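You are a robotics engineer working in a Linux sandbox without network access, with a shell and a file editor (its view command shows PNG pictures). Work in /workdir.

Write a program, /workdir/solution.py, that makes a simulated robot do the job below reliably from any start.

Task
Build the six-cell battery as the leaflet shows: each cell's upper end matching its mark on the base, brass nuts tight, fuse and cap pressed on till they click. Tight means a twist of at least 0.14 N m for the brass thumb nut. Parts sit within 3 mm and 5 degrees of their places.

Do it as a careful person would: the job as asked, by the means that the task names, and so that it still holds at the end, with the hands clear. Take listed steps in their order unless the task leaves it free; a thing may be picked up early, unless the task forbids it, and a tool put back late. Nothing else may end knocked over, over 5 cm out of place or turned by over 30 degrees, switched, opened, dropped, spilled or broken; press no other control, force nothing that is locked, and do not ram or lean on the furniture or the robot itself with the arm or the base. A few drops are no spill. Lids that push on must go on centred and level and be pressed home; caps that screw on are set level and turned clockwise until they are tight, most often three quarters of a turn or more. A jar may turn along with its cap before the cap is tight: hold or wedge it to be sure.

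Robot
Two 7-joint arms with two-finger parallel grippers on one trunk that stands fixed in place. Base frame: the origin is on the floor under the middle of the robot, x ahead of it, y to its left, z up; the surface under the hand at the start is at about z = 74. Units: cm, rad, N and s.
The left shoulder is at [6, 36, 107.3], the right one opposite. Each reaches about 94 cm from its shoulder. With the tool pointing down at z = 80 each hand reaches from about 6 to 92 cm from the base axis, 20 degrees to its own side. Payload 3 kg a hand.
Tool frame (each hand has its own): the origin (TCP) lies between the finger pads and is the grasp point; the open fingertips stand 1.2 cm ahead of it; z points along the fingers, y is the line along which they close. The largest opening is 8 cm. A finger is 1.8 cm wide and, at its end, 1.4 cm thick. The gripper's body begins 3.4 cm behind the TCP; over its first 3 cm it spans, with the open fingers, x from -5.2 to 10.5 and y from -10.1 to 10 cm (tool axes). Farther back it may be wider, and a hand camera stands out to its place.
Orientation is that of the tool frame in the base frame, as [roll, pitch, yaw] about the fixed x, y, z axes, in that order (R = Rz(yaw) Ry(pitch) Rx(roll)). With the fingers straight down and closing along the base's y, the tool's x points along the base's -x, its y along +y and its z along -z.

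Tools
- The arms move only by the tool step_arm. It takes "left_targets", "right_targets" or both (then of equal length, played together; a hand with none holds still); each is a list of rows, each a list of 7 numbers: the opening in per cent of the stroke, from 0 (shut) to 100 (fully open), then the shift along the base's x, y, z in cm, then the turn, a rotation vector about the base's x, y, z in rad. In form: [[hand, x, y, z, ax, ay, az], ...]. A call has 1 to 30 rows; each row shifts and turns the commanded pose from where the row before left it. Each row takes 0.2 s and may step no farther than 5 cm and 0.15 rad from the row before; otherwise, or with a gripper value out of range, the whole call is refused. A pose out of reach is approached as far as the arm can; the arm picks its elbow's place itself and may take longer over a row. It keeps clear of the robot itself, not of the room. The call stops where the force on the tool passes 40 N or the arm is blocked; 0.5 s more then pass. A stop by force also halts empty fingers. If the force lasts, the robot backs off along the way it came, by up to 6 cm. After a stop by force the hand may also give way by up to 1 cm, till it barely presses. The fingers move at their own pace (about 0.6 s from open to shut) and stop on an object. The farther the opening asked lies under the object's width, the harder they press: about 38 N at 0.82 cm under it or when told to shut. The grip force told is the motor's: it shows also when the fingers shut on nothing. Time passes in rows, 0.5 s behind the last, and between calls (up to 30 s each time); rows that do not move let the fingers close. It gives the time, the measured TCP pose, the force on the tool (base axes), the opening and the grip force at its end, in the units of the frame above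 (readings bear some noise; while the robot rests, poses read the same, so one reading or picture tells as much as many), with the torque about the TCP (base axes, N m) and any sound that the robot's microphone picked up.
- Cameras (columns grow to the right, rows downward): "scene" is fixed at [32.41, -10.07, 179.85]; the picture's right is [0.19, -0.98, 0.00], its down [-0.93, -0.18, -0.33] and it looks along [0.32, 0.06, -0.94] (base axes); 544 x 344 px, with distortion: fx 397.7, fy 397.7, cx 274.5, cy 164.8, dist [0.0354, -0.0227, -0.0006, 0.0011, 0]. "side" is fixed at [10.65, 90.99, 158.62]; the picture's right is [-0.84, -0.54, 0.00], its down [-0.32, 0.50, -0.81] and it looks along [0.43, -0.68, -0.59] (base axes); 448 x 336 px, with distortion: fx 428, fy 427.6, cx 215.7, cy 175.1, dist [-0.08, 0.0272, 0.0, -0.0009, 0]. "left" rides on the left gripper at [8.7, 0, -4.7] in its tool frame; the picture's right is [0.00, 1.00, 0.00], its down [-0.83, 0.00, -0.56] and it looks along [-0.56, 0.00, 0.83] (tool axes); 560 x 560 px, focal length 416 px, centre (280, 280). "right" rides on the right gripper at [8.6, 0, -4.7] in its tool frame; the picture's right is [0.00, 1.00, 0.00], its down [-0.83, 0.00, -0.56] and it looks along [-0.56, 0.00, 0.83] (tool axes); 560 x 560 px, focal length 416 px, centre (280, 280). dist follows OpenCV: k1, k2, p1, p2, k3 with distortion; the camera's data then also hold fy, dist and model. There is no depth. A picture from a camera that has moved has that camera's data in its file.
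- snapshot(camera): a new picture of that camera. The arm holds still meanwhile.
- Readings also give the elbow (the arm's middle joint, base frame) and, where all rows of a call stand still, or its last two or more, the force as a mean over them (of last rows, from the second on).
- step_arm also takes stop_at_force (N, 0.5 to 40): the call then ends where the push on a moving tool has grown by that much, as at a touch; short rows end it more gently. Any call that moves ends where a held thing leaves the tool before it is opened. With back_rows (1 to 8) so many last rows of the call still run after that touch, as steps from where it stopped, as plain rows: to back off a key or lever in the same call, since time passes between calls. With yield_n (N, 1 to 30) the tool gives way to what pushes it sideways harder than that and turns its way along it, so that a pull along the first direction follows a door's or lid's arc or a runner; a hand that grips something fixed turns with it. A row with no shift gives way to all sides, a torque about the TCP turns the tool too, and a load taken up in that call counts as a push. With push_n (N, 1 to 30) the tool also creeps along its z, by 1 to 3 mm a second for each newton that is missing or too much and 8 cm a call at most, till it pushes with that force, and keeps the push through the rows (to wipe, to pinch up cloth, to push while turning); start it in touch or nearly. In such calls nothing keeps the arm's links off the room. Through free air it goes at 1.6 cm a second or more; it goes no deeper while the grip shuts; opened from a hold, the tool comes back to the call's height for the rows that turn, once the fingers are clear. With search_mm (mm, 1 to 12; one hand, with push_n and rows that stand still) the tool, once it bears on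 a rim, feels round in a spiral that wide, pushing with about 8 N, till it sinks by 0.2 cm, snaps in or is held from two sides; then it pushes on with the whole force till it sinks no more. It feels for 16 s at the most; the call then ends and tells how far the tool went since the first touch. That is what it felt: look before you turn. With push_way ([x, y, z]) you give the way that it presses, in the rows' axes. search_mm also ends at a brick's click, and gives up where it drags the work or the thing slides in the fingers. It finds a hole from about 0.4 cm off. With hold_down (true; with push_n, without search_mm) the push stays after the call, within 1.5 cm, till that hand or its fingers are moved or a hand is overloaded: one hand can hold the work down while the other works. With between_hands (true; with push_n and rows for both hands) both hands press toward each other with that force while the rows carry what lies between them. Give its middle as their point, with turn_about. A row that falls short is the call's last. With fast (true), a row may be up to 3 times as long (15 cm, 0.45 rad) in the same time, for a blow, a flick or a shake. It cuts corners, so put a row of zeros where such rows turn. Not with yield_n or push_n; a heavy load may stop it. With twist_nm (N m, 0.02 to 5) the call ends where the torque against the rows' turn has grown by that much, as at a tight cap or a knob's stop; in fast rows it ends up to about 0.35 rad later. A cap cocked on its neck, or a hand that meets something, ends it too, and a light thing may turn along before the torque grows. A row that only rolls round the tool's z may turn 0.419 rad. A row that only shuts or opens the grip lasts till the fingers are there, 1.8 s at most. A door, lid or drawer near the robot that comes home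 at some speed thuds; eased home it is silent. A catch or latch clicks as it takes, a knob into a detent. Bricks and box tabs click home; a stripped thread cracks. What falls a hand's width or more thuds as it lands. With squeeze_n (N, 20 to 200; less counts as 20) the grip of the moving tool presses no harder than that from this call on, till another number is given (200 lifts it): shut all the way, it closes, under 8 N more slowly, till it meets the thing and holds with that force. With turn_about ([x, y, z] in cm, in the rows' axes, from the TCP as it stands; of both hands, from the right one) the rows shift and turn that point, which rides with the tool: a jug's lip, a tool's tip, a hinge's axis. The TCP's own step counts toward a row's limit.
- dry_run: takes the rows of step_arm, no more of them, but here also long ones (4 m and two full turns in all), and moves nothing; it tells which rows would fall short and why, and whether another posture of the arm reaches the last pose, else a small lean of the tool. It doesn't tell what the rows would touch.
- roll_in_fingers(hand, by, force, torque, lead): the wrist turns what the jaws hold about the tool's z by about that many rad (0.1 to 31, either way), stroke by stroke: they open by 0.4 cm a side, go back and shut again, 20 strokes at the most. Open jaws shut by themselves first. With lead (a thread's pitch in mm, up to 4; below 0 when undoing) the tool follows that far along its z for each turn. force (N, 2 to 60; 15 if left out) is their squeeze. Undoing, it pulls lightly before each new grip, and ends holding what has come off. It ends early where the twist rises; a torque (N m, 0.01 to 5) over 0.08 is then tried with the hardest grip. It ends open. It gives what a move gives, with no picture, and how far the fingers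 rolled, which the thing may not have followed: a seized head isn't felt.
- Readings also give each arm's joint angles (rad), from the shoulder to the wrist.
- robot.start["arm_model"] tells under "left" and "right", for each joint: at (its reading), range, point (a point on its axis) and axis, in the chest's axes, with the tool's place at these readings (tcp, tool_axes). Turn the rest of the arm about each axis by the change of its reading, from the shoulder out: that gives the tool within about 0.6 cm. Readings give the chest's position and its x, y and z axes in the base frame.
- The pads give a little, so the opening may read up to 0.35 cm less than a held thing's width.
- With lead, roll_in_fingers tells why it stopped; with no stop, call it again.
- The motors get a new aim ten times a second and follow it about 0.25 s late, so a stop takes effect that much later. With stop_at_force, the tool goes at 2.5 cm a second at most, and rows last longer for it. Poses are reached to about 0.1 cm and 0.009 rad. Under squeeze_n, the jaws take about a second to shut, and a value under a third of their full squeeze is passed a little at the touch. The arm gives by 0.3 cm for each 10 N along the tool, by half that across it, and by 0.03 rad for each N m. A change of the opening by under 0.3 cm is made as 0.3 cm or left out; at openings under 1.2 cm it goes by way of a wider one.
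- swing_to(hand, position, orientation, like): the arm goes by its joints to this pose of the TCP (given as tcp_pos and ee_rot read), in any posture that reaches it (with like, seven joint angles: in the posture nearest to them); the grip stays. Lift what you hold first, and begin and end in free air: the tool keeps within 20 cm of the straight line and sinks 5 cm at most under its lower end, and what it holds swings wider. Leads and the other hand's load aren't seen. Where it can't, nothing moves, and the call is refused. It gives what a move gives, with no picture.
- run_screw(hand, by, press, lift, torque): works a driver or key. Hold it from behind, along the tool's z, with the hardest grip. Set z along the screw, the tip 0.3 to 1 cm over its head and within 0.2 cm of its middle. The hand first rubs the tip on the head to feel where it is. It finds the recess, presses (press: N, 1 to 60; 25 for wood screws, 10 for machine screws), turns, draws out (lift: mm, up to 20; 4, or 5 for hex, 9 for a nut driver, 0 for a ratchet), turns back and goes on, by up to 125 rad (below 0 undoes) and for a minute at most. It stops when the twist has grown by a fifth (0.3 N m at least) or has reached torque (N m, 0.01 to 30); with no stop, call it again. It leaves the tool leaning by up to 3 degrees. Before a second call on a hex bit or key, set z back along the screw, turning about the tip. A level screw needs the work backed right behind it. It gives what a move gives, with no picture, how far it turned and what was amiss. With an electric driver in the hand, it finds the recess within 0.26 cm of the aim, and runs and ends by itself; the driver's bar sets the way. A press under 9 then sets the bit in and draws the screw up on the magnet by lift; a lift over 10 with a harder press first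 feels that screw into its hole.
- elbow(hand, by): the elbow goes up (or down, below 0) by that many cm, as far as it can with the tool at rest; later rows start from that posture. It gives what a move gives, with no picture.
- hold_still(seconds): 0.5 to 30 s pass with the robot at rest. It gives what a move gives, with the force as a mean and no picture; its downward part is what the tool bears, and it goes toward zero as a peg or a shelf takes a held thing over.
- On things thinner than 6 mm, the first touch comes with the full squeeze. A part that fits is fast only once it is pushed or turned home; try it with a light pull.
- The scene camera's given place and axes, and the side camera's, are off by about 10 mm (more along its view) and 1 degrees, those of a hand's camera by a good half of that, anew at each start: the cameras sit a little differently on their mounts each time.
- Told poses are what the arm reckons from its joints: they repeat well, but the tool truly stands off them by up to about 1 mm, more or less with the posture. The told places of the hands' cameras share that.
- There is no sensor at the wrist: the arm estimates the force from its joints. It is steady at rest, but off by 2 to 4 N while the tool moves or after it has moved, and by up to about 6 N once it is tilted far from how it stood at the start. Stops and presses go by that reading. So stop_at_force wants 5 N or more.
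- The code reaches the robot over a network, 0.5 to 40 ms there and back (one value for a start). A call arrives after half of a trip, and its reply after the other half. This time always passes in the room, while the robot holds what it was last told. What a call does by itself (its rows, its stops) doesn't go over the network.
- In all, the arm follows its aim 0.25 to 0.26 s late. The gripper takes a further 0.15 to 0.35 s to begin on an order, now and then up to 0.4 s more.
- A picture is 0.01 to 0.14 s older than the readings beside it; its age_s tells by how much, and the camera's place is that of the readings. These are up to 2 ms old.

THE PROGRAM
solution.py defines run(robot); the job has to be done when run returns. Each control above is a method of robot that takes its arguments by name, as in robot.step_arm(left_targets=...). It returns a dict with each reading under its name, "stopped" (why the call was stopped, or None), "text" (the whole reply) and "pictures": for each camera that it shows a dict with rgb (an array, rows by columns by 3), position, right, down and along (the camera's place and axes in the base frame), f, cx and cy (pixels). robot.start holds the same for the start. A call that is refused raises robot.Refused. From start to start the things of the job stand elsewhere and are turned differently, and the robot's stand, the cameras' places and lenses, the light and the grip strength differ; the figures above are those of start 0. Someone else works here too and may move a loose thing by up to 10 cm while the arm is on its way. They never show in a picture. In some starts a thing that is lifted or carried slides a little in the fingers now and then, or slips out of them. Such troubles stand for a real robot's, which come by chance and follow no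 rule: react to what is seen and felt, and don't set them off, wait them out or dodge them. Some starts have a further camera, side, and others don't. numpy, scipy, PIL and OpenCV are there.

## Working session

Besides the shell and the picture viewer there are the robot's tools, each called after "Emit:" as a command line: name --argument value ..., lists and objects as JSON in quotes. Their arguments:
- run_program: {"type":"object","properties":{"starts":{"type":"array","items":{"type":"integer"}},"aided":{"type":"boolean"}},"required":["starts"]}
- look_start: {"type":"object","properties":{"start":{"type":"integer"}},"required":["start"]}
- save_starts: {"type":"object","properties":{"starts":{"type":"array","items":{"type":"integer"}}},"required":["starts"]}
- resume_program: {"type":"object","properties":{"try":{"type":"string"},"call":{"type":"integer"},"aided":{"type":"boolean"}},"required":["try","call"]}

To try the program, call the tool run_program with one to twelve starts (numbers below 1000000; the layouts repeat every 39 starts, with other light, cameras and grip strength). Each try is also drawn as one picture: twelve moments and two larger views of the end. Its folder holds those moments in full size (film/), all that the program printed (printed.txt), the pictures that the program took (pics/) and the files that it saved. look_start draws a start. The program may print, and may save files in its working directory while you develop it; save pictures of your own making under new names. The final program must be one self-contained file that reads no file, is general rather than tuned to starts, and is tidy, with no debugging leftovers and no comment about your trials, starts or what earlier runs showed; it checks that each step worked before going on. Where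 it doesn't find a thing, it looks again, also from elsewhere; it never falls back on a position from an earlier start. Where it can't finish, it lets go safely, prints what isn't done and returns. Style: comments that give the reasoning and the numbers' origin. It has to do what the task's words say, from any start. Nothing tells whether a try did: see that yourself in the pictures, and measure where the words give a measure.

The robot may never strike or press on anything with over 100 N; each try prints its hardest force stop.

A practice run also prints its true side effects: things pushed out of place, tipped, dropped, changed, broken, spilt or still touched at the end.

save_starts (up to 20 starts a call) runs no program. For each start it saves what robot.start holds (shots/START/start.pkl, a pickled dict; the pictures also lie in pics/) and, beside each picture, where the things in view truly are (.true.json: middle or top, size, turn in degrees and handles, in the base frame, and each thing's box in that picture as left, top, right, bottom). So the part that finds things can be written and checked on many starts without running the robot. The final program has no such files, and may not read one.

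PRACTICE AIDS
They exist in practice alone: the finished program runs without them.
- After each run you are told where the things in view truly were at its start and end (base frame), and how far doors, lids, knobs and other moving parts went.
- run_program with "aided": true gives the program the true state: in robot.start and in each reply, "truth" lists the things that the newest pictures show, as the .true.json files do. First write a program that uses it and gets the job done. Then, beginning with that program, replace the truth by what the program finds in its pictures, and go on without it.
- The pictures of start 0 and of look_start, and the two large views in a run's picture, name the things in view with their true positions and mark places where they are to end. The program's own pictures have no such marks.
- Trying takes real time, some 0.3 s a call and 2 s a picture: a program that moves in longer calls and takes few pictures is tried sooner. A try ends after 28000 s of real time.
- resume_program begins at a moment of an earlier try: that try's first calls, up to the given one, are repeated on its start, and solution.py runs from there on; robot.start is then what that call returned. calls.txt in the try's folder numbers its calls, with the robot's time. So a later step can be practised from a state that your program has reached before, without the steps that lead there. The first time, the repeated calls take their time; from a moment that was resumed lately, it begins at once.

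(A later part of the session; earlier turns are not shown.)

```bash
cd /workdir && cat src/b_vision.py src/c_parts.py
```

```text
# ---------------------------------------------------------------------------
# Pictures and colours
# ---------------------------------------------------------------------------

# Each paint: hue (degrees, middle and half width), range of saturation and range of
# brightness, all after dividing by the table top's colour as the same camera sees it.
PAINTS = {
    'orange': ((23, 8), (0.58, 1.1), (0.25, 9)),
    'red': ((0, 11), (0.48, 1.1), (0.15, 9)),
    'brass': ((41, 12), (0.52, 1.1), (0.20, 9)),
    'green': ((133, 27), (0.28, 1.1), (0.12, 9)),
    'blue': ((220, 12), (0.42, 1.1), (0.18, 9)),
    'purple': ((272, 18), (0.28, 1.1), (0.18, 9)),
    'wood': ((37, 11), (0.22, 0.60), (0.20, 9)),
    'black': (None, (-1, 0.40), (-1, 0.42)),
    'grey': ((220, 40), (0.05, 0.22), (0.50, 9)),
    'metal': (None, (-1, 0.25), (0.30, 9)),
    'table': (None, (-1, 0.12), (0.62, 1.4)),
}


def ramp(value, low, high, soft):
    """1 well inside low..high, 0 well outside, one half on the limits."""
    return np.clip(np.minimum(value - low, high - value) / soft + 0.5, 0, 1)


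def likeness(colours, paint):
    """How much balanced colours (an array of rows x columns x 3) look like a paint."""
    hue, saturation, value = np.moveaxis(cv2.cvtColor(colours, cv2.COLOR_RGB2HSV), -1, 0)
    hues, saturations, values = PAINTS[paint]
    result = ramp(saturation, *saturations, 0.06) * ramp(value, *values, 0.1)
    if hues:
        result *= ramp((hue - hues[0] + 180) % 360 - 180, -hues[1], hues[1], 5)
    return result


# A hand camera's told pose in its tool's frame: the mean over many starts' readings.
CAMERA = pose((8.572, 0, -4.748), turn(-0.5975 * EY) @ turn(np.pi / 2 * EZ))


def table_colour(images):
    """The commonest bright colour: the table top, which fills most of any view from above."""
    pixels = np.log(np.concatenate([rgb[::8, ::8].reshape(-1, 3) for rgb in images]) + 1.0)
    bright = pixels[pixels.mean(1) > np.percentile(pixels.mean(1), 40)]
    colour = np.median(bright, axis=0)
    for _ in range(4):
        colour = np.median(bright[np.ptp(bright - colour, axis=1) < 0.15], axis=0)
    return np.exp(colour).astype(np.float32)


class Camera:
    """What is learnt about a hand camera: its mount's error and its idea of white."""

    def __init__(self):
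        self.mount = np.eye(4)
        self.white = np.full(3, 160, np.float32)
        self.calibrated = False


class View:
    """A hand camera's picture, its told pose, and its pose after the mount's correction."""

    def __init__(self, picture, camera, solids=()):
        axes = np.column_stack([picture[k] for k in ('right', 'down', 'along')])
        self.told = pose(picture['position'], Rotation.from_matrix(axes).as_matrix())
        self.camera = camera
        self.f = picture['f']
        # The told centre counts from the picture's corner, arrays from the first pixel's middle.
        self.centre = np.array([picture['cx'], picture['cy']]) - 0.5
        self.rgb = picture['rgb']
        self.size = np.array(self.rgb.shape[1::-1])
        self.solids = list(solids)

    @property
    def tool(self):
        return self.told @ inverse(CAMERA)

    @property
    def pose(self):
        return self.told @ self.camera.mount

    def project(self, points):
        local = apply(inverse(self.pose), points)
        return self.centre + self.f * local[..., :2] / np.maximum(local[..., 2:], 1e-3)

    def ray(self, pixels):
        xy = (np.asarray(pixels, float) - self.centre) / self.f
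        return unit(np.concatenate([xy, np.ones_like(xy[..., :1])], -1) @ self.pose[:3, :3].T)

    def inside(self, pixels, margin=2):
        return np.all((pixels > margin) & (pixels < self.size - 1 - margin), axis=-1)

    def colours(self, pixels):
        """Balanced colours at an array (rows x columns x 2) of pixel places."""
        return cv2.remap(self.rgb, pixels.astype(np.float32), None, cv2.INTER_LINEAR,
                         borderMode=cv2.BORDER_REPLICATE) / self.camera.white

    def sees(self, points, solids=()):
        """Which points lie in the picture with no finger, nor any of solids, in front."""
        free = self.inside(self.project(points))
        for solid in [*self.solids, *solids]:
            free &= ~blocks(solid, points, self.pose[:3, 3])
        return free


# ---------------------------------------------------------------------------
# Shapes: every part is a few upright prisms, with rims (holes, prints) on their tops
# ---------------------------------------------------------------------------

def outline(length, width, radius=0.0, at=(0, 0), spacing=0.25):
    """Points round a rectangle with rounded corners, and the outward normals there."""
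    points, normals = [], []
    half = np.array([length, width]) / 2 - radius
    for k, corner in enumerate([(1, 1), (-1, 1), (-1, -1), (1, -1)]):
        count = max(int(radius * np.pi / 2 / spacing), 3) if radius else 0
        for angle in (k + (np.arange(count) + 0.5) / max(count, 1)) * np.pi / 2:
            normal = np.array([np.cos(angle), np.sin(angle)])
            points.append(half * corner + radius * normal)
            normals.append(normal)
        normal = np.round([-np.sin(k * np.pi / 2), np.cos(k * np.pi / 2)])
        along = np.array([-normal[1], normal[0]])
        span = 2 * half[k % 2]
        count = max(int(span / spacing), 2) if span > 1e-6 else 0
        for s in (np.arange(count) + 0.5) / max(count, 1) * span:
            points.append(half * corner + radius * normal + s * along)
            normals.append(normal)
    return np.array(points) + at, np.array(normals)


def circle(diameter, at=(0, 0)):
    return outline(diameter, diameter, diameter / 2, at, spacing=min(0.2, diameter / 6))


class Prism:
    def __init__(self, paint, length, width, low, high, radius=0.0, at=(0, 0), rims=(),
                 spacing=0.25):
        self.paint, self.low, self.high, self.radius, self.rims = paint, low, high, radius, rims
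        self.points, self.normals = outline(length, width, radius, at, spacing)
        self.spacing = spacing
        self.corners = at + np.array([(1, 1), (-1, 1), (-1, -1), (1, -1)]) * (
            np.array([length, width]) / 2 - radius)
        # For hiding what is behind it, eight sides are near enough to any outline.
        sides = np.array([(np.cos(a), np.sin(a), 0) for a in np.arange(8) * np.pi / 4])
        self.planes = np.vstack([sides, EZ, -EZ])
        self.offsets = np.r_[(self.corners @ sides[:, :2].T).max(0) + radius, high, -low]

    def moved(self, x, z):
        other = copy.copy(self)
        other.low, other.high = self.low + z, self.high + z
        other.points, other.corners = self.points + (x, 0), self.corners + (x, 0)
        other.rims = [(points + (x, 0), normals) for points, normals in self.rims]
        other.offsets = self.offsets + self.planes @ (x, 0, z)
        return other

    def faces(self, spacing):
        """Rows of (point, outward normal) all over the prism, but not within its rims."""
        def within(xy, points, normals, margin):
            return np.all(xy @ normals.T < np.sum(points * normals, axis=1) + margin, axis=1)

        def spread(low, high):
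            count = int((high - low) / spacing) + 1
            return low + (np.arange(count) + 0.5) / count * (high - low)

        xy = np.array(list(itertools.product(*map(spread, self.points.min(0), self.points.max(0)))))
        xy = xy[within(xy, self.points, self.normals, -0.05)]
        for rim in self.rims:
            xy = xy[~within(xy, *rim, 0.1)]
        rows = [np.c_[xy, np.tile([z, 0, 0, up], (len(xy), 1))] for z, up in ((self.high, 1), (self.low, -1))]
        side = np.c_[self.points, self.normals][::max(int(spacing / self.spacing), 1)]
        rows += [np.insert(side, (2, 4), (z, 0), axis=1) for z in spread(self.low, self.high)]
        return np.vstack(rows)

    def solid(self, where, margin=0.0):
        planes = self.planes @ where[:3, :3].T
        return planes, self.offsets + planes @ where[:3, 3] + margin

    def edges(self, eye):
        """Rows of (point, tangent, way into the painted face, 1 if on the silhouette)."""
        rows = []

        def add(xy, z, normals, inward, outer):
            n = np.c_[normals, np.zeros(len(xy))]
            rows.append(np.c_[xy, np.full(len(xy), z), np.cross(EZ, n), inward(n),
                              np.broadcast_to(outer, len(xy))])

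        facing = np.sum(self.normals * (eye[:2] - self.points), axis=1) > 0
        for z, out in ((self.high, 1), (self.low, -1)):
            if (eye[2] - z) * out > 0:
                add(self.points, z, self.normals, lambda n: -n, ~facing)
            else:
                add(self.points[facing], z, self.normals[facing], lambda n: 0 * n - out * EZ, 1)
        if eye[2] > self.high:
            for points, normals in self.rims:
                add(points, self.high, normals, lambda n: n, 0)
        # The two upright lines where the sides turn away from the eye.
        way = self.corners - eye[:2]
        reach = np.linalg.norm(way, axis=1)
        heights = np.arange(self.low + 0.15, self.high - 0.1, 0.25)
        if reach.min() > self.radius + 0.3 and len(heights) > 2 and facing.any():
            ahead = np.arctan2(*way.mean(0)[::-1])
            bearing = wrap(np.arctan2(way[:, 1], way[:, 0]) - ahead)
            for side in (1, -1):
                grazing = side * bearing + np.arcsin(self.radius / reach)
                k = grazing.argmax()
                angle = ahead + side * (grazing[k] + np.pi / 2)
                normal = np.array([np.cos(angle), np.sin(angle), 0])
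                foot = self.corners[k] + self.radius * normal[:2]
                rows.append(np.array([[*foot, z, *EZ, *-normal, 1] for z in heights]))
        return np.vstack(rows)


def rod(paint, diameter, low, high, at=(0, 0), rims=(), spacing=0.2):
    return Prism(paint, diameter, diameter, low, high, diameter / 2, at, rims, spacing)


def blocks(solid, points, eye):
    """Which of the sight lines from points to the eye pass through a convex solid."""
    planes, offsets = solid
    room = offsets - points @ planes.T
    rate = (eye - points) @ planes.T
    when = room / np.where(np.abs(rate) < 1e-9, 1e-9, rate)
    enter = np.where(rate < -1e-9, when, 0).max(-1)
    leave = np.where(rate >= -1e-9, when, 1).min(-1)
    return np.maximum(enter, 0) < np.minimum(leave, 1)


# ---------------------------------------------------------------------------
# Fitting a shape's edges to pictures
# ---------------------------------------------------------------------------

def find_edges(view, shape, where, reach, hidden_by=()):
    """Search reach cm to both sides of each visible edge point for the edge in the picture.

    Returns rows of (point in the shape's frame, pixel found, normal in the picture,
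    weight, offset from the expected pixel)."""
    eye = apply(inverse(where), view.pose[:3, 3])
    own = [prism.solid(where, -0.04) for prism in shape]
    found = [np.zeros((0, 9))]
    for k, prism in enumerate(shape):
        if prism.paint is None:
            continue
        edges = prism.edges(eye)
        edges = edges[view.sees(apply(where, edges[:, :3]), [*own[:k], *own[k + 1:], *hidden_by])]
        if not len(edges):
            continue
        pixel, ahead, inner = (view.project(apply(where, edges[:, :3] + 0.01 * step))
                               for step in (0, edges[:, 3:6], edges[:, 6:9]))
        tangent = unit(ahead - pixel)
        normal = np.c_[tangent[:, 1], -tangent[:, 0]]
        normal *= -np.sign(np.sum(normal * (inner - pixel), axis=1, keepdims=True))
        scale = view.f / np.linalg.norm(edges[:, :3] - eye, axis=1).mean()
        span = max(reach * scale, 2.0)
        # Half-pixel steps along the normal; three lines side by side lessen the grain.
        steps = np.arange(-int(2 * span) - 6, int(2 * span) + 7) / 2
        lines = (pixel[:, None, None] + normal[:, None, None] * steps[:, None, None]
                 + tangent[:, None, None] * np.array([-1, 0, 1])[:, None])
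        profile = view.colours(lines.reshape(len(pixel), -1, 2))
        profile = profile.reshape(len(pixel), -1, 3, 3).mean(2)
        painted = cv2.blur(likeness(profile, prism.paint), (3, 1))
        # The square root lets an edge between two dark colours count as well.
        soft = cv2.GaussianBlur(np.sqrt(profile + 0.02), (5, 1), 1.0)
        slope = np.linalg.norm(soft[:, 7:-5] - soft[:, 5:-7], axis=2)
        within, beyond = painted[:, 2:-10], painted[:, 10:-2]
        score = (np.sqrt(slope) * (0.1 + within) * (1 - 0.8 * beyond * edges[:, 9:])
                 * np.exp(-0.5 * (steps[6:-6] / span) ** 2))
        peak = (slope[:, 1:-1] >= slope[:, :-2]) & (slope[:, 1:-1] >= slope[:, 2:])
        best = (score[:, 1:-1] * peak).argmax(1) + 1
        row = np.arange(len(best))
        before, top, after = (slope[row, best + i] for i in (-1, 0, 1))
        offset = steps[6 + best] + np.clip(
            0.25 * (after - before) / np.maximum(2 * top - before - after, 1e-6), -0.5, 0.5)
        weight = (np.clip((top - 0.012) / 0.06, 0, 1) * (0.1 + 0.9 * within[row, best])
                  * peak[row, best - 1])
        pixel = pixel + normal * offset[:, None]
        found.append(np.c_[edges[:, :3], pixel, normal, weight * view.inside(pixel), offset])
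    return np.vstack(found)


def edge_equations(view, where, found):
    """Misses in pixels, and their derivatives by a nudge of the shape and of the camera."""
    to_camera = inverse(view.pose) @ where
    local = apply(to_camera, found[:, :3])
    flat = local[:, :2] / local[:, 2:]
    normal = found[:, 5:7]
    miss = np.sum((view.centre + view.f * flat - found[:, 3:5]) * normal, axis=1)
    by_point = view.f / local[:, 2:] * np.c_[normal, -np.sum(normal * flat, axis=1)]
    in_shape = by_point @ to_camera[:3, :3]
    return (miss, np.c_[in_shape, np.cross(found[:, :3], in_shape)],
            -np.c_[by_point, np.cross(local, by_point)])


def fit(shape, views, guess, spread, reaches, hidden_by=(), frame=None, with_mount=False):
    """The pose at which the shape's edges lie on the views' edges, and the share that do.

    spread tells how far the guess may be off along and about the axes of frame (or its own).
    with_mount also corrects the camera's mount, which all the views share."""
    where, camera = guess, views[0].camera
    seen_from = np.eye(4) if frame is None else inverse(frame) @ guess
    carry = np.eye(12)
    carry[:3, :3] = carry[3:6, 3:6] = seen_from[:3, :3]
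    carry[:3, 3:6] = np.cross(seen_from[:3, 3], seen_from[:3, :3].T).T
    free = 12 if with_mount else 6
    # The mount is told to be off by some 6 mm, more along its view, and 0.6 degrees.
    prior = ((carry.T / np.r_[spread, 0.6, 0.6, 1.0, [0.012] * 3] ** 2) @ carry)[:free, :free]
    for reach in reaches:
        found = [find_edges(view, shape, where, reach, hidden_by) for view in views]
        for _ in range(4):
            parts = [edge_equations(view, where, f) for view, f in zip(views, found)]
            miss, by_shape, by_camera = (np.concatenate(p) for p in zip(*parts))
            weight = np.concatenate(found)[:, 7]
            if weight.sum() < 5:
                return guess, 0.0
            # Cauchy weights, as wide as the better half of the misses.
            width = max(np.median(np.abs(miss[weight > 0.5 * weight.max()])) * 1.5, 0.4)
            weight = weight / (width ** 2 + miss ** 2) / 4
            slopes = np.c_[by_shape, by_camera][:, :free]
            off = np.r_[difference(guess, where), difference(np.eye(4), camera.mount)][:free]
            step = -np.linalg.solve((slopes.T * weight) @ slopes + prior, slopes.T @ (weight * miss) + prior @ off)
            where = nudged(where, step[:6])
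            if with_mount:
                camera.mount = nudged(camera.mount, step[6:])
    return where, float(np.mean((np.abs(miss) < 1.0) & (np.concatenate(found)[:, 7] > 0.25)))


# ---------------------------------------------------------------------------
# The kit, as measured in close-up pictures. In each part's frame z is up from its
# underside, and x runs along the battery.
# ---------------------------------------------------------------------------

class Kind:
    """A kind of part: its prisms, the main body first.

    alike: how many turns about its z look the same (0 if it is round).
    sign: the prism that gives it away from above.
    floor: the least score that counts as a find; a clear view scores twice that."""

    def __init__(self, name, shape, alike, sign=0, floor=0.33):
        self.name, self.shape, self.alike, self.sign, self.floor = name, shape, alike, sign, floor
        self.faces = [prism.faces(0.25) for prism in shape]
        self.surface = np.vstack(self.faces)[:, :3]
        self.middle = np.r_[shape[0].corners.mean(0), (shape[0].low + shape[0].high) / 2]
        self.corners = self.surface[ConvexHull(self.surface).vertices]
        self.long = np.ptp(self.surface[:, 0]) > 10


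POST_X, POST_TOP = 8.2, 10.8
CELL_X = np.arange(6) * 2.4 - 6
MARK_Y = -2.0
SOCKET_X, FUSE_X = -4.0, 3.2
POST_HOLES = [circle(0.56, (x, 0)) for x in (-POST_X, POST_X)]
POSTS = [rod('metal', 0.5, 1.0, POST_TOP - 0.1, (x, 0)) for x in (-POST_X, POST_X)]


def cell(name, bottom, top, floor):
    return Kind(name, [rod('green', 2.1, 1.1, 5.9), rod(bottom, 2.1, 0.08, 1.1), rod(top, 2.1, 5.9, 6.9),
                       rod(top, 1.9, 6.95, 7.0, rims=[circle(0.96)])], 0, sign=2, floor=floor)


BASE = Kind('base', [Prism('orange', 19.2, 5.2, 0.2, 1.0, 0.6,
                           rims=[outline(1.8, 0.9, 0, (x, MARK_Y)) for x in CELL_X]), *POSTS], 1, floor=0.3)
LINK = Kind('link strip', [Prism('blue', 18, 2.8, 0, 0.6, 0.3, rims=[
    *POST_HOLES, *[outline(3.8, 1.2, 0.45, (x, 0)) for x in (-4.8, 0, 4.8)]])], 2)
BLACK = Kind('black holder', [Prism('black', 18, 2.8, 0, 1.2, 0.3, rims=[
    *POST_HOLES, *[circle(2.17, (x, 0)) for x in CELL_X]])], 2)
GREY = Kind('grey holder', [Prism('grey', 18, 2.8, 0, 1.2, 0.3, rims=[
    *POST_HOLES, *[circle(1.58, (x, 0)) for x in CELL_X]])], 2)
BOARD = Kind('contact board', [
    Prism('green', 18, 2.8, 0, 0.2, 0.3, rims=[*POST_HOLES, *[outline(0.84, 1.4, 0, (x, 0)) for x in (-6.4, 6.4)]]),
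    Prism('brass', 1.6, 0.84, 0.2, 2.0, 0.05, (SOCKET_X, 0), spacing=0.15),
    Prism('black', 3.6, 1.4, 0.2, 1.7, 0.1, (FUSE_X, 0))], 1, floor=0.28)
COVER = Kind('cover', [Prism('orange', 18.4, 3.2, 0, 1.0, 0.5, rims=[
    *POST_HOLES, outline(1.72, 0.95, 0, (SOCKET_X, 0)), outline(3.76, 1.52, 0, (FUSE_X, 0))])], 1)
# Cells are named for the end that is up: red is plus, black is minus.
PLUS, MINUS = cell('plus cell', 'black', 'red', 0.2), cell('minus cell', 'red', 'black', 0.14)
NUT = Kind('nut', [rod('brass', 1.98, 0.38, 1.12, spacing=0.15), rod('brass', 1.3, 0, 0.38, spacing=0.15),
                   rod('brass', 1.88, 1.14, 1.2, rims=[circle(0.61)], spacing=0.1)], 0)
CAP = Kind('cap', [Prism('red', 2.15, 1.35, 0.03, 1.56, 0.17, spacing=0.12)], 2)
# The fuse is described lying flat, with its blades along +y; FUSE_UP stands it on its body's foot.
FUSE = Kind('fuse', [Prism('purple', 2.85, 1.95, 0.03, 0.87, 0.05, (0, -0.6), spacing=0.15),
                     *[Prism('metal', 0.8, 1.2, 0.39, 0.51, 0, (x, 1.0), spacing=0.15) for x in (-0.8, 0.8)]], 1)
FUSE_UP = pose(axes=turn(-np.pi / 2 * EX)) @ pose((0, -0.4, -0.45))
CELLS = (PLUS, MINUS)
# Tall parts come first: knowing them tells which views of the others are hidden.
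KIT = (*CELLS, LINK, BLACK, GREY, BOARD, COVER, NUT, CAP, FUSE)


class Part:
    def __init__(self, kind, where):
        self.kind, self.pose = kind, where
        self.inspected = False

    @property
    def middle(self):
        return apply(self.pose, self.kind.middle)

    @property
    def points(self):
        return apply(self.pose, self.kind.surface)

    def solids(self, margin=0.1):
        shape = [rod(None, 2.1, 0, 7)] if self.kind in CELLS else self.kind.shape
        return [prism.solid(self.pose, margin) for prism in shape]

    def gap(self, points):
        """The least distance from this part's surface to any of the points."""
        return np.min(cKDTree(self.points).query(points)[0])
```

```bash
cd /workdir && cat src/d_find.py src/e_room.py; cat exp/d4.py; ls runs | tail -8
```

```text
# ---------------------------------------------------------------------------
# Finding the parts
# ---------------------------------------------------------------------------

TABLE = 74.0
# Maps of the bench: rows run along x, columns along y.
MAP_CORNER, MAP_STEP, MAP_SIZE = np.array([24.0, -63.0]), 0.3, (290, 440)
MAP_XY = MAP_CORNER + MAP_STEP * np.moveaxis(np.indices(MAP_SIZE), 0, -1)
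# Parts lie on the table, on 0.6 cm boards, or (strips) on the tray's 1.4 cm rails.
SHELVES = (0, 0.6, 1.4)


def on_plane(view, image, corner, down, rows):
    """A view's image as it would lie on a plane: rows along down, columns along y."""
    camera = np.array([[view.f, 0, view.centre[0]], [0, view.f, view.centre[1]], [0, 0, 1]])
    plane = np.column_stack([MAP_STEP * EY, MAP_STEP * down, corner - view.pose[:3, 3]])
    return cv2.warpPerspective(image, camera @ view.pose[:3, :3].T @ plane, (MAP_SIZE[1], rows),
                               flags=cv2.INTER_LINEAR | cv2.WARP_INVERSE_MAP)


def past_hand(view):
    """An image that is 1 where the view looks past the fingers and what they hold."""
    pixels = np.stack(np.meshgrid(*[np.linspace(3, n - 4, 70) for n in view.size]), -1)
    free = view.sees(view.pose[:3, 3] + 30 * view.ray(pixels)).astype(np.float32)
    return cv2.resize(cv2.erode(free, np.ones((3, 3))), tuple(view.size))


def paint_maps(views, paint, heights):
    """For each height over the table, the share of the views that see the paint at each place."""
    sums = np.zeros((len(heights), *MAP_SIZE, 2), np.float32)
    for view in views:
        free = past_hand(view)
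        image = np.dstack([likeness(view.rgb / view.camera.white, paint) * free, free])
        sums += [on_plane(view, image, np.r_[MAP_CORNER, TABLE + height], EX, MAP_SIZE[0]) for height in heights]
    return sums[..., 0] / np.maximum(sums[..., 1], 2)


def proposals(kind, views, count):
    """The poses, likeliest first, where the part's sign fills its patch and ends round it."""
    sign = kind.shape[kind.sign]
    length, width = np.ptp(sign.points, axis=0)
    shelves = SHELVES[:3 if kind.long else 2]
    # The sides show the same paint, so the patch is fullest a little under the top.
    images = paint_maps(views, sign.paint, np.add(shelves, 0.3 * sign.low + 0.7 * sign.high))
    half = int(length / 2 / MAP_STEP) + 5
    x, y = np.mgrid[-half:half + 1, -half:half + 1] * MAP_STEP
    best, found = np.zeros(MAP_SIZE, np.float32), np.zeros((*MAP_SIZE, 2))
    for yaw in np.arange(0, np.pi, 1.3 / length) if kind.alike else [0]:
        along, across = x * np.cos(yaw) + y * np.sin(yaw), y * np.cos(yaw) - x * np.sin(yaw)
        outside = np.maximum(np.abs(along) - length / 2, np.abs(across) - width / 2)
        patch, ring = outside < 0, (outside > 0.4) & (outside < 1.2)
        kernel = patch / patch.sum() - ring / ring.sum()
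        if kind is GREY:
            # Furniture may be the same grey, but has no row of holes.
            holes = np.hypot(along[..., None] - CELL_X, across[..., None]).min(-1) < 0.7
            kernel += 0.7 * (patch / patch.sum() - holes / holes.sum())
        for shelf, image in zip(shelves, images):
            score = cv2.filter2D(image, -1, kernel)
            found[score > best] = shelf, yaw
            best = np.maximum(best, score)
    floor = max(0.08, 0.3 * best.max())
    while count and best.max() > floor:
        peak = np.unravel_index(best.argmax(), MAP_SIZE)
        shelf, yaw = found[peak]
        yield level((*MAP_XY[peak], TABLE + shelf), yaw) @ pose(-kind.middle * (1, 1, 0)), best[peak]
        cv2.circle(best, (int(peak[1]), int(peak[0])), int((1.3 + length / 4) / MAP_STEP), 0, -1)
        count -= 1


def painted_share(kind, views, where, hidden_by=()):
    """How much of the part's surface shows its own paint, if the part is there."""
    shares = [np.zeros(1)]
    solids = [prism.solid(where, -0.04) for prism in kind.shape]
    for k, faces in enumerate(kind.faces):
        faces = faces[::len(kind.surface) // 400 + 1]
        points, normals = apply(where, faces[:, :3]), faces[:, 3:] @ where[:3, :3].T
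        for view in views:
            seen = points[np.sum(unit(view.pose[:3, 3] - points) * normals, axis=1) > 0.3]
            seen = seen[view.sees(seen, [*solids[:k], *solids[k + 1:], *hidden_by])]
            if len(seen):
                shares.append(likeness(view.colours(view.project(seen)[None]), kind.shape[k].paint)[0])
    return float(np.concatenate(shares).mean())


def best_views(kind, views, where, hidden_by=(), count=5):
    """The views that show a part largest and whole."""
    points = apply(where, kind.surface[::len(kind.surface) // 30])
    merit = [view.sees(points, hidden_by).mean() ** 2 / distance(view.pose[:3, 3], where[:3, 3]) for view in views]
    return [views[k] for k in np.argsort(merit)[::-1][:count] if merit[k] > 0.2 * max(merit)]


def about_middle(kind, where, rotvec):
    return where @ pose(kind.middle) @ pose(axes=turn(rotvec)) @ pose(-kind.middle)


def starting_poses(kind, guess):
    """Where to start a fit: level, as guessed, a shelf higher or lower, turned, or leaning on some edge."""
    flat = level(apply(guess, kind.middle), yaw_of(guess)) @ pose(-kind.middle)
    guesses = [guess] if tilt_of(guess) < 0.02 else [guess, flat][::1 if kind.long else -1]
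    guesses += [shifted(flat, EZ * z) for z in (-0.6, 0.6) if flat[2, 3] + z > TABLE - 0.4]
    if kind in (LINK, BLACK, GREY, BOARD, COVER):
        guesses += [about_middle(kind, flat, EX * roll) for roll in (0.3, -0.3, 0.6, -0.6)]
    if kind in (CAP, FUSE):
        guesses += [about_middle(kind, flat, EZ * yaw) for yaw in (0.8, -0.8, 1.6)]
    if kind in (CAP, FUSE, NUT):
        guesses += [about_middle(kind, flat, turn(EZ * bearing) @ EX * 0.5) for bearing in np.arange(6) * np.pi / 3]
    return guesses


def match(kind, views, guess, reach, hidden_by=(), thorough=True):
    """The part's pose within reach cm of a guess, and a score from 0 to 1 for edges and paint.

    Edges that run side by side are easily taken for each other, so the lean stays fixed
    while the search is wide, and a thorough search starts from several guesses."""
    views = best_views(kind, views, guess, hidden_by)
    best = guess, 0.0
    if not views:
        return best
    spin = 0.3 if kind.alike else 0.001
    tip = 0.1 if kind in KIT and kind not in CELLS else 0.003
    for start in starting_poses(kind, guess)[:None if thorough else 1]:
        rough = fit(kind.shape, views, start, [reach] * 3 + [1e-4, 2 * tip if kind.long else 1e-4, spin],
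                    reach * np.array([1, 0.6, 0.35]), hidden_by)[0]
        for flip in (0, np.pi)[:1 + (kind.alike == 1)]:
            where, share = fit(kind.shape, views, about_middle(kind, rough, flip * EZ),
                               [0.2, 0.2, 0.2, tip, tip, spin], (0.15, 0.07), hidden_by)
            # Lying level is by far the commonest, so a lean has to earn its place.
            score = share * painted_share(kind, views, where, hidden_by) * (1 - 0.2 * min(tilt_of(where), 1))
            best = max(best, (where, score), key=lambda result: result[1])
        if best[1] > 2 * kind.floor:
            break
    return best


def hiding(parts, place):
    """The solids of the tall parts that may stand between a camera and a place."""
    return [solid for part in parts
            if part.points[:, 2].max() > TABLE + 5 and 1.5 < distance(part.middle[:2], place[:2]) < 18
            for solid in part.solids()]


def search(kind, views, count, known):
    """Up to count parts of a kind that are not among the known ones."""
    guesses = []
    for guess, contrast in proposals(kind, views, count + 8):
        middle = apply(guess, kind.middle)
        if all(part.gap(middle) > 1.1 for part in known):
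            hidden_by = hiding(known, middle)
            share = painted_share(kind, best_views(kind, views, guess, hidden_by), guess, hidden_by)
            if share > 0.15:
                guesses.append((share * contrast, guess, hidden_by))
    guesses = sorted(guesses, key=lambda guess: -guess[0])[:count + 2]
    found = []
    for thorough in (False, True):
        for k, (_, guess, hidden_by) in enumerate(guesses):
            clear = [j for j, (_, score) in enumerate(found) if score > 2 * kind.floor]
            if len(clear) < count and k not in clear:
                found[k:k + 1] = [match(kind, views, guess, 1.0 if kind.long else 0.5, hidden_by, thorough)]
    parts = []
    for where, score in sorted(found, key=lambda result: -result[1]):
        part = Part(kind, where)
        part.score = score  #DBG
        if score > kind.floor and all(other.gap(part.middle) > 1.1 for other in parts):
            parts.append(part)
    return parts[:count]
# ---------------------------------------------------------------------------
# What else stands on the bench
# ---------------------------------------------------------------------------

# The leaflets lean back by 30 degrees and reach some 26 cm over the table.
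LEAFLET_WAY, LEAFLET_TOP = np.array([np.sin(30 * DEG), 0, np.cos(30 * DEG)]), 26


def disc(radius):
    return cv2.getStructuringElement(cv2.MORPH_ELLIPSE, (2 * round(radius / MAP_STEP) + 1,) * 2)


def map_cells(points):
    cells = np.rint((points[..., :2] - MAP_CORNER) / MAP_STEP).astype(int)
    return np.clip(cells[..., 0], 0, MAP_SIZE[0] - 1), np.clip(cells[..., 1], 0, MAP_SIZE[1] - 1)


def agreement(views, corners, down, rows):
    """For each place on parallel planes: how many pairs of views agree on a pattern, and see it.

    The cameras stood mostly side by side, so it is the changes along y that tell depth."""
    totals = np.zeros((len(corners), rows, MAP_SIZE[1], 3), np.float32)
    own, counts = np.zeros((2, len(corners), rows, MAP_SIZE[1]), np.float32)
    for view in views:
        image = np.dstack([np.sqrt(cv2.GaussianBlur(view.rgb, (0, 0), 1.2) / view.camera.white), past_hand(view)])
        for k, corner in enumerate(corners):
            layer = on_plane(view, image, corner, down, rows)
            seen = cv2.erode((layer[..., 3] > 0.99).astype(np.float32), np.ones((9, 9)))
            slope = cv2.Sobel(layer[..., :3], -1, 1, 0, scale=1 / 8)
            energy = np.einsum('ijk,ijk->ij', slope, slope)
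            # The small term keeps the grain on plain surfaces from counting as a pattern.
            gain = seen / np.sqrt(cv2.blur(energy, (7, 7)) + 2e-4)
            totals[k] += slope * gain[..., None]
            own[k] += energy * gain ** 2
            counts[k] += seen
    pairs = np.einsum('hijk,hijk->hij', totals, totals) - own
    return np.array([cv2.blur(layer, (7, 7)) for layer in pairs]), counts * (counts - 1)


def leaflet_heights(views):
    """The leaflets' feet stand in one line; there is a gap only where it is seen to be blank."""
    feet = np.arange(70, 110, 0.5)
    corners = [np.r_[x, MAP_CORNER[1], TABLE] + 2 * LEAFLET_WAY for x in feet]
    agreeing, seeing = (cv2.blur(pairs.mean(1), (3, 1)) for pairs in agreement(views, corners, LEAFLET_WAY, 60))
    columns = np.arange(MAP_SIZE[1])
    lines = [np.clip(np.rint(k + skew * (columns / MAP_SIZE[1] - 0.5)), 0, len(feet) - 1).astype(int)
             for k in range(len(feet)) for skew in range(-30, 31, 2)]
    line = max(lines, key=lambda line: np.sum(agreeing[line, columns] / (seeing[line, columns] + 6)))
    blank = agreeing[line, columns] < 0.42 * (seeing[line, columns] - 2)
    # A blank under 8 cm wide lies between two pictures. The window of 7 cells has narrowed the others.
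    gaps = cv2.dilate(cv2.erode(blank[None].astype(np.uint8), np.ones((1, 27))), np.ones((1, 31)))
    return np.clip((MAP_XY[..., 0] - feet[line]) * LEAFLET_WAY[2] / LEAFLET_WAY[0], 0, LEAFLET_TOP) * (1 - gaps)


class Room:
    """Maps of heights over the table without the kit: the leaflets, and the low clutter.

    The clutter's map is only good to a centimetre or so: it guides choices, but rules none out."""

    def __init__(self, views, parts):
        self.leaflets = leaflet_heights(views)
        heights = np.arange(0, 7, 0.4)
        corners = [np.r_[MAP_CORNER, TABLE + height] for height in heights]
        agreeing, seeing = agreement(views, corners, EX, MAP_SIZE[0])
        scores = agreeing / np.maximum(seeing, 6)
        clutter = np.where(scores.max(0) > 0.45, heights[scores.argmax(0)], 0).astype(np.float32)
        clutter = np.maximum(cv2.medianBlur(clutter, 5), 0.6 * (paint_maps(views, 'wood', [0.6])[0] > 0.5))
        bare = paint_maps(views, 'table', [0])[0] > 0.55
        for part in parts:
            under = np.full(MAP_SIZE, 99, np.float32)
            np.minimum.at(under, map_cells(part.points), part.points[:, 2] - TABLE)
            clutter = np.minimum(clutter, cv2.erode(under, disc(1.8)))
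            if tilt_of(part.pose) < 2 * DEG and part.pose[2, 3] < TABLE + 0.3:
                bare |= cv2.erode(under, disc(1.2)) < 99
        self.clutter = clutter.astype(np.float32)
        # The floor may look like the table, which is 59 cm deep up to the leaflets' feet.
        depth = MAP_XY[self.leaflets > 0][:, 0].min() - MAP_XY[..., 0]
        bare &= (self.clutter < 0.5) & (depth > 0) & (depth < 54)
        self.bare = cv2.morphologyEx(bare.astype(np.uint8), cv2.MORPH_CLOSE, disc(0.6)) > 0


class Relief:
    """Heights that the hand has to stay over, with a narrow and a wide margin to the sides."""

    def __init__(self, room, parts):
        heights = room.leaflets.astype(np.float32)
        for part in parts:
            points = part.points
            np.maximum.at(heights, map_cells(points), points[:, 2] - TABLE)
        self.narrow, self.wide = cv2.dilate(heights, disc(0.3)), cv2.dilate(heights, disc(1.2))
        self.clutter = room.clutter


def headroom(heights, points):
    """By how much the lowest of the points stays over a map of heights."""
    return float(np.min(points[:, 2] - TABLE - heights[map_cells(points)]))
def run(robot):
    job=restore(robot,*RESUME); arm=job.arms[1]
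    def roll(angle,T,step=0.41):
        y0=arm.reading('joint angles')[6]; p0=arm.pose; n=int(abs(angle)/step)+1; t0=_time.time()
        ok=arm.follow([arm.aim@level((0,0,0),angle*(i+1)/n) for i in range(n)],twist_nm=T)
        return f"T{T}:{'free' if ok else 'STOP'} {wrap(yaw_of(p0)-yaw_of(arm.pose)):.2f} tz{arm.reading('wrist_torque')[2]:.2f} g{arm.reading('gripper_force'):.0f} {_time.time()-t0:.0f}s"
    nut=job.see_nut(arm,arm.pose[:3,3]-NUT_GRIP)
    for k in range(3):
        arm.move(pose(nut+NUT_GRIP,arm.upright(nut,150*DEG))); arm.grip(0,squeeze_n=20)
        log('SOFT',roll(NUT_STROKE,0.2)); arm.grip(3.0); nut=job.see_nut(arm,nut); truth(job,'nut')
    for step in (0.41,0.14):
        arm.move(pose(nut+NUT_GRIP,arm.upright(nut,150*DEG))); arm.grip(0,squeeze_n=200)
        for T in (0.15,0.2,0.25,0.3,0.35,0.45):
            log('HARD',step,roll(0.8,T,step))
        arm.grip(3.0); nut=job.see_nut(arm,nut); truth(job,'nut')
    log([t for t in robot.snapshot(camera='scene')['truth'] if 'brass' in t['name']])
    arm.move(pose(nut+NUT_GRIP,arm.upright(nut,0))); arm.grip(0,squeeze_n=200)
    for T in (0.12,0.15,0.2,0.25):
        log('UNDO',roll(-0.3,T,0.1)); truth(job,'nut')
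    arm.grip(3.0)
    arm.move(shifted(arm.aim,4*EZ))
    for T in (0.12,0.15,0.2):
      for step in (0.41,0.14):
        o=[]
        for k in range(5):
            arm.move(pose(arm.aim[:3,3],arm.upright(nut,100*DEG))); o.append(roll(3.0,T,step)[:16])
        log('AIR',step,o)
026_start36
027_start36
028_start36
029_start36
030_start36
031_start36
032_start36
033_start36
```

```bash
cd /workdir && ./ls_ 033 220 | cut -c1-330 | tail -60; echo; ./ls_ 031 200 | grep -E "STATE|ROLLED|NUT|SEEN" | tail -30 | cut -c1-200; cat runs/033*/printed.txt | tail; ls runs/033*
```

```text
   1.4 FOUND base[58.2  3.9 74.8]t0s0.37 cap[71.5 -7.1 74.9]t1s0.86 fuse[79.  -6.  74.7]t1s0.69
   1.8 NUT 0.66 [ 8.01  -0.478 10.108]
  36.2 SOFT T0.2:free -1.04 tz-0.10 g17 14s
  38.7 NUT 0.48 [ 8.078 -0.399 10.051]
  39.1 TRUTH base[58.1, 3.9, 79.4]y-39t0 nut[64.5, -1.2, 84.7]y121t0 nut[51.7, 9.1, 84.6]y105t0
  57.5 SOFT T0.2:free -1.04 tz-0.05 g17 12s
  60.6 NUT 0.54 [ 8.142 -0.413  9.993]
  61.1 TRUTH base[58.1, 3.9, 79.4]y-39t0 nut[64.5, -1.3, 84.7]y-179t0 nut[51.8, 9.1, 84.6]y105t0
  83.0 SOFT T0.2:free -1.04 tz0.02 g19 13s
  85.4 NUT 0.52 [ 8.096 -0.399  9.907]
  86.0 TRUTH base[58.1, 3.9, 79.4]y-39t0 nut[64.5, -1.3, 84.6]y-49t0 nut[51.8, 9.2, 84.6]y104t0
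  92.6 HARD 0.41 T0.15:STOP 0.05 tz-0.07 g29 2s
  95.5 HARD 0.41 T0.2:STOP 0.28 tz0.13 g29 3s
  98.5 HARD 0.41 T0.25:free 0.80 tz0.12 g29 3s
 101.2 HARD 0.41 T0.3:free 0.80 tz0.15 g28 3s
 103.9 HARD 0.41 T0.35:free 0.80 tz-0.02 g28 3s
 106.9 HARD 0.41 T0.45:free 0.80 tz0.03 g30 3s
 109.6 NUT 0.6 [ 8.024 -0.468  9.903]
 110.0 TRUTH base[58.8, 4.7, 79.4]y-47t0 nut[64.4, -1.3, 84.6]y-84t0 nut[53.2, 10.7, 84.6]y97t0
 115.5 HARD 0.14 T0.15:STOP 0.02 tz0.08 g29 2s
 119.7 HARD 0.14 T0.2:STOP 0.57 tz0.04 g29 4s
 124.0 HARD 0.14 T0.25:STOP 0.46 tz-0.06 g29 4s
 128.1 HARD 0.14 T0.3:STOP 0.47 tz0.08 g29 4s
 133.3 HARD 0.14 T0.35:free 0.80 tz0.11 g28 5s
 138.2 HARD 0.14 T0.45:free 0.80 tz0.08 g29 5s
 141.6 NUT 0.68 [ 8.021 -0.491  9.924]
 142.0 TRUTH base[58.8, 4.7, 79.4]y-47t0 nut[64.4, -1.3, 84.6]y-86t0 nut[53.2, 10.7, 84.6]y97t0
 142.3 [{'name': 'brass thumb nut', 'centre': [64.4, -1.3, 84.6], 'size': [2.0, 2.0, 1.2], 'yaw': -86.0, 'tilt': 0, 'foot_top_z': [84.0, 85.2]}, {'name': 'brass thumb nut', 'centre': [53.2, 10.7, 84.6], 'size': [2.0, 2.0
 147.4 UNDO T0.12:STOP -0.10 tz0.02 g29 3s
 147.9 TRUTH base[58.8, 4.7, 79.4]y-47t0 nut[64.4, -1.3, 84.6]y-83t0 nut[53.2, 10.7, 84.6]y97t0
 150.1 UNDO T0.15:STOP -0.03 tz0.11 g29 2s
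 150.5 TRUTH base[58.8, 4.7, 79.4]y-47t0 nut[64.4, -1.3, 84.6]y-81t0 nut[53.2, 10.7, 84.6]y97t0
 152.7 UNDO T0.2:STOP -0.06 tz-0.06 g29 2s
 153.2 TRUTH base[58.8, 4.7, 79.4]y-47t0 nut[64.4, -1.3, 84.6]y-77t0 nut[53.2, 10.7, 84.6]y97t0
 157.0 UNDO T0.25:free -0.30 tz0.01 g29 4s
 157.5 TRUTH base[58.8, 4.7, 79.4]y-47t0 nut[64.4, -1.3, 84.6]y-64t0 nut[53.2, 10.7, 84.6]y97t0
 165.6 AIR 0.41 ['T0.12:free 3.00 ', 'T0.12:free 3.01 ', 'T0.12:free 3.01 ', 'T0.12:STOP 0.82 ', 'T0.12:free 3.01 ']
 177.0 AIR 0.14 ['T0.12:free 3.01 ', 'T0.12:free 3.00 ', 'T0.12:free 3.01 ', 'T0.12:free 3.00 ', 'T0.12:STOP 0.80 ']
 183.7 AIR 0.41 ['T0.15:free 3.01 ', 'T0.15:free 3.01 ', 'T0.15:free 3.01 ', 'T0.15:STOP 0.36 ', 'T0.15:free 3.01 ']
 195.9 AIR 0.14 ['T0.15:STOP 1.50 ', 'T0.15:free 3.00 ', 'T0.15:free 3.00 ', 'T0.15:free 3.00 ', 'T0.15:free 3.01 ']
 204.1 AIR 0.41 ['T0.2:free 3.01 t', 'T0.2:free 3.01 t', 'T0.2:free 3.01 t', 'T0.2:free 3.01 t', 'T0.2:free 3.00 t']
 217.8 AIR 0.14 ['T0.2:free 3.01 t', 'T0.2:free 3.00 t', 'T0.2:free 3.00 t', 'T0.2:free 3.00 t', 'T0.2:free 3.00 t']

 247.2 STATE 872 13
 248.9 SEEN nut 0.77 [-8.572 -0.02  10.283 -7.972 -0.02  10.274]
 251.2 NUT 0.59 [-8.307 -0.078 10.263]
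 274.3 NUT 0.71 [-8.31  -0.008 10.234]
 294.0 NUT 0.7 [-8.333  0.103 10.176]
 317.8 NUT 0.7 [-8.366  0.178 10.11 ]
 341.1 NUT 0.72 [-8.393  0.417 10.078]
 343.6 SEEN nut 0.46 [ 7.898 -0.024 10.061  8.498 -0.024 10.057]
 345.4 NUT 0.65 [ 8.186 -0.071 10.057]
 357.6 NUT 0.54 [ 8.158 -0.017 10.056]
 461.6 ROLLED t=994.4 L[39.92, 50.02, 110.04] F[0.8, -0.4, 0.3] w7.99 J[-0.4, -0.6, -0.0, 2.6, 0.0, 1.2, -0.4] R[64.51, -1.09, 85.68] F[0.0, -0.6, -0.2] w3.01 J[0.3, 0.7, 0.2, 1.7, -0.2, 0.8, -0.4] | 
 462.3 NUT 0.56 [ 8.174 -0.134  9.871]
 537.4 ROLLED t=1063.1 L[39.92, 50.02, 110.04] F[1.7, -0.6, 0.4] w7.99 J[-0.4, -0.6, -0.0, 2.6, 0.0, 1.2, -0.4] R[64.43, -1.41, 85.65] F[2.1, 0.4, 1.2] w3.13 J[0.3, 0.7, 0.2, 1.7, -0.2, 0.8, -0.4] | f
 538.1 NUT 0.62 [ 8.254 -0.27   9.838]
 608.3 ROLLED t=1130.3 L[39.92, 50.01, 110.04] F[0.0, -2.4, 1.0] w7.99 J[-0.4, -0.6, -0.0, 2.6, 0.0, 1.2, -0.4] R[64.34, -1.4, 85.64] F[-1.5, 0.6, 1.2] w3.02 J[0.7, 0.7, -0.2, 1.7, 0.2, 0.8, 2.0] | fi
 608.9 NUT 0.53 [ 8.325 -0.446  9.845]
 672.3 ROLLED t=1197.7 L[39.93, 50.01, 110.04] F[-0.2, -1.3, 1.1] w7.99 J[-0.4, -0.6, -0.0, 2.6, 0.0, 1.2, -0.4] R[64.3, -1.51, 85.61] F[1.6, 0.6, -1.0] w3.11 J[0.7, 0.7, -0.2, 1.7, 0.2, 0.8, 2.1] | f
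 672.9 STATE 941 13
 704.0 SEEN nut 0.67 [-8.509 -0.011 10.023 -7.909 -0.011 10.025]
 705.5 NUT 0.73 [-8.242 -0.025 10.07 ]
 708.1 SEEN nut 0.5 [ 7.931  0.    10.031  8.531  0.    10.039]
 709.5 NUT 0.53 [ 8.154 -0.011 10.073]
 790.0 ROLLED t=1331.7 L[63.94, -1.84, 85.61] F[1.9, -0.7, 0.8] w3.11 J[-0.0, 0.9, 0.8, 1.6, -0.7, 1.0, -3.4] R[39.95, -49.99, 110.02] F[-0.1, 1.5, -0.6] w7.99 J[-0.4, -0.6, -0.0, 2.6, 0.0, 1.2, -0.4]
 790.7 NUT 0.14 [ 8.114 -0.111 10.065]
 791.0 STATE 1007 13
 827.7 SEEN nut 0.7 [-8.514 -0.012 10.033 -7.914 -0.012 10.026]
 829.0 NUT 0.74 [-8.267  0.004 10.003]
 831.7 SEEN nut 0.5 [ 7.905 -0.003 10.036  8.505 -0.003 10.038]
 833.2 NUT 0.58 [ 8.165  0.056 10.056]
 907.0 ROLLED t=1477.0 L[63.75, -1.88, 85.63] F[1.4, -0.8, 0.2] w3.1 J[0.3, 0.7, 0.3, 1.6, -0.3, 0.9, -0.9] R[39.97, -50.01, 109.98] F[1.9, -1.4, -0.3] w7.99 J[-0.4, -0.6, 0.0, 2.6, 0.0, 1.2, -0.4] | 
bench3.pkl
calls.txt
film
film.png
kept.pkl
log.txt
pics
printed.txt
solution.py
```

```bash
cd /workdir && ./lg 031 | awk '$1>251 && $1<296' | cut -c1-170; for r in runs/021*; do echo $r $(stat -c %y $r/log.txt | cut -c12-19) $(tail -1 $r/log.txt | cut -c1-7); done; ls -la --time-style=full-iso runs/021_start41 | head
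```

```text
 251.2     picture 58 right
 251.2 NUT 0.59 [-8.307 -0.078 10.263]
 251.4     +'right': 1} t=855.6 R[51.5, 8.76, 85.96] F[1.5, 1.1, 1.6] w3.13 J[0.5, 0.6, 0.3, 1.9, -0.2, 0.7, -0.6] | 
 252.5     +'right': 18} t=859.7 R[51.48, 8.81, 85.97] F[0.1, 2.1, 1.2] w3.13 J[0.2, 0.7, 0.7, 1.8, -0.6, 0.8, -2.8] | 
 255.2     +'right': 1, 'squeeze_n': 20} t=861.1 R[51.52, 8.74, 85.95] F[2.6, 2.0, -0.5] w1.93 J[0.2, 0.7, 0.7, 1.8, -0.6, 0.8, -2.8] | 
 258.1     +'right': 1} t=861.8 R[51.52, 8.75, 85.94] F[2.5, 2.0, 1.1] w1.93 J[0.2, 0.7, 0.7, 1.8, -0.6, 0.8, -2.8] | 
 270.0     +'right': 12, 'twist_nm': 0.3} t=864.7 R[51.41, 8.82, 85.9] F[-4.3, -0.3, 1.6] w1.93 J[0.9, 0.6, -0.2, 1.9, 0.1, 0.7, 1.5] | 
 273.8     +'right': 1} t=866.3 R[51.4, 8.8, 85.89] F[-0.2, 0.1, -1.1] w3.02 J[0.9, 0.6, -0.2, 1.9, 0.1, 0.7, 1.5] | 
 274.3     picture 59 right
 274.3 NUT 0.71 [-8.31  -0.008 10.234]
 274.5     +'right': 1} t=867.0 R[51.49, 8.8, 85.87] F[-0.1, 1.0, -1.3] w3.02 J[0.9, 0.6, -0.2, 1.9, 0.1, 0.7, 1.5] | 
 276.0     +'right': 30} t=873.6 R[51.52, 8.83, 85.87] F[2.0, 0.9, -0.5] w3.02 J[0.2, 0.7, 0.6, 1.8, -0.5, 0.8, -2.2] | 
 276.4     +'right': 5} t=875.1 R[51.55, 8.83, 85.88] F[2.6, -0.3, 0.3] w3.02 J[0.1, 0.7, 0.7, 1.8, -0.6, 0.8, -2.8] | 
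 279.3     +'right': 1, 'squeeze_n': 20} t=876.4 R[51.55, 8.82, 85.88] F[4.5, 0.5, 0.6] w1.93 J[0.1, 0.7, 0.7, 1.8, -0.6, 0.8, -2.8] | 
 281.7     +'right': 1} t=877.2 R[51.55, 8.83, 85.88] F[4.6, 0.1, 2.2] w1.93 J[0.1, 0.7, 0.7, 1.8, -0.6, 0.8, -2.8] | 
 291.8     +'right': 12, 'twist_nm': 0.3} t=880.1 R[51.39, 8.91, 85.78] F[-0.2, -0.8, 1.3] w1.93 J[0.9, 0.6, -0.1, 1.9, 0.1, 0.7, 1.5] | 
 293.6     +'right': 1} t=881.2 R[51.53, 8.88, 85.76] F[2.0, 0.0, 0.3] w3.02 J[0.9, 0.6, -0.1, 1.9, 0.1, 0.7, 1.5] | 
 294.0     picture 60 right
 294.0 NUT 0.7 [-8.333  0.103 10.176]
 294.2     +'right': 1} t=882.0 R[51.53, 8.94, 85.86] F[2.8, 0.2, -0.7] w3.02 J[0.9, 0.6, -0.1, 1.9, 0.1, 0.7, 1.5] | 
 295.7     +'right': 30} t=888.5 R[51.55, 8.94, 85.83] F[-0.2, 0.0, 0.5] w3.02 J[0.2, 0.7, 0.6, 1.8, -0.5, 0.8, -2.2] | 
runs/021_start41 15:50:13 48.2
runs/021_start42 15:50:27 47.3
runs/021_start43 15:50:42 43.9
runs/021_start44 15:50:10 45.6
runs/021_start45 15:50:40 42.0
runs/021_start46 15:50:27 46.9
runs/021_start47 15:50:24 44.9
runs/021_start48 15:50:08 45.0
runs/021_start49 15:50:10 45.5
runs/021_start50 15:50:37 43.0
runs/021_start51 15:50:40 44.7
runs/021_start52 15:50:23 43.2
total 1560
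drwxr-xr-x  4 agent agent    4096 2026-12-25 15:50:18.778028401 +0000 .
drwxr-xr-x 48 agent agent    4096 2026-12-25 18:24:38.858418976 +0000 ..
-rw-r--r--  1 agent agent    1387 1970-01-01 00:00:00.000000000 +0000 calls.txt
drwxr-xr-x  2 agent agent    4096 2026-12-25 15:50:18.770028401 +0000 film
-rw-r--r--  1 agent agent 1510257 1970-01-01 00:00:00.000000000 +0000 film.png
-rw-r--r--  1 agent agent   21166 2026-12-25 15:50:12.140196691 +0000 kept.pkl
-rw-r--r--  1 agent agent   11283 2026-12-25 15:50:13.251319756 +0000 log.txt
drwxr-xr-x  2 agent agent    4096 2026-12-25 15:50:14.197032123 +0000 pics
-rw-r--r--  1 agent agent       0 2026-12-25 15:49:24.746026122 +0000 printed.txt
```

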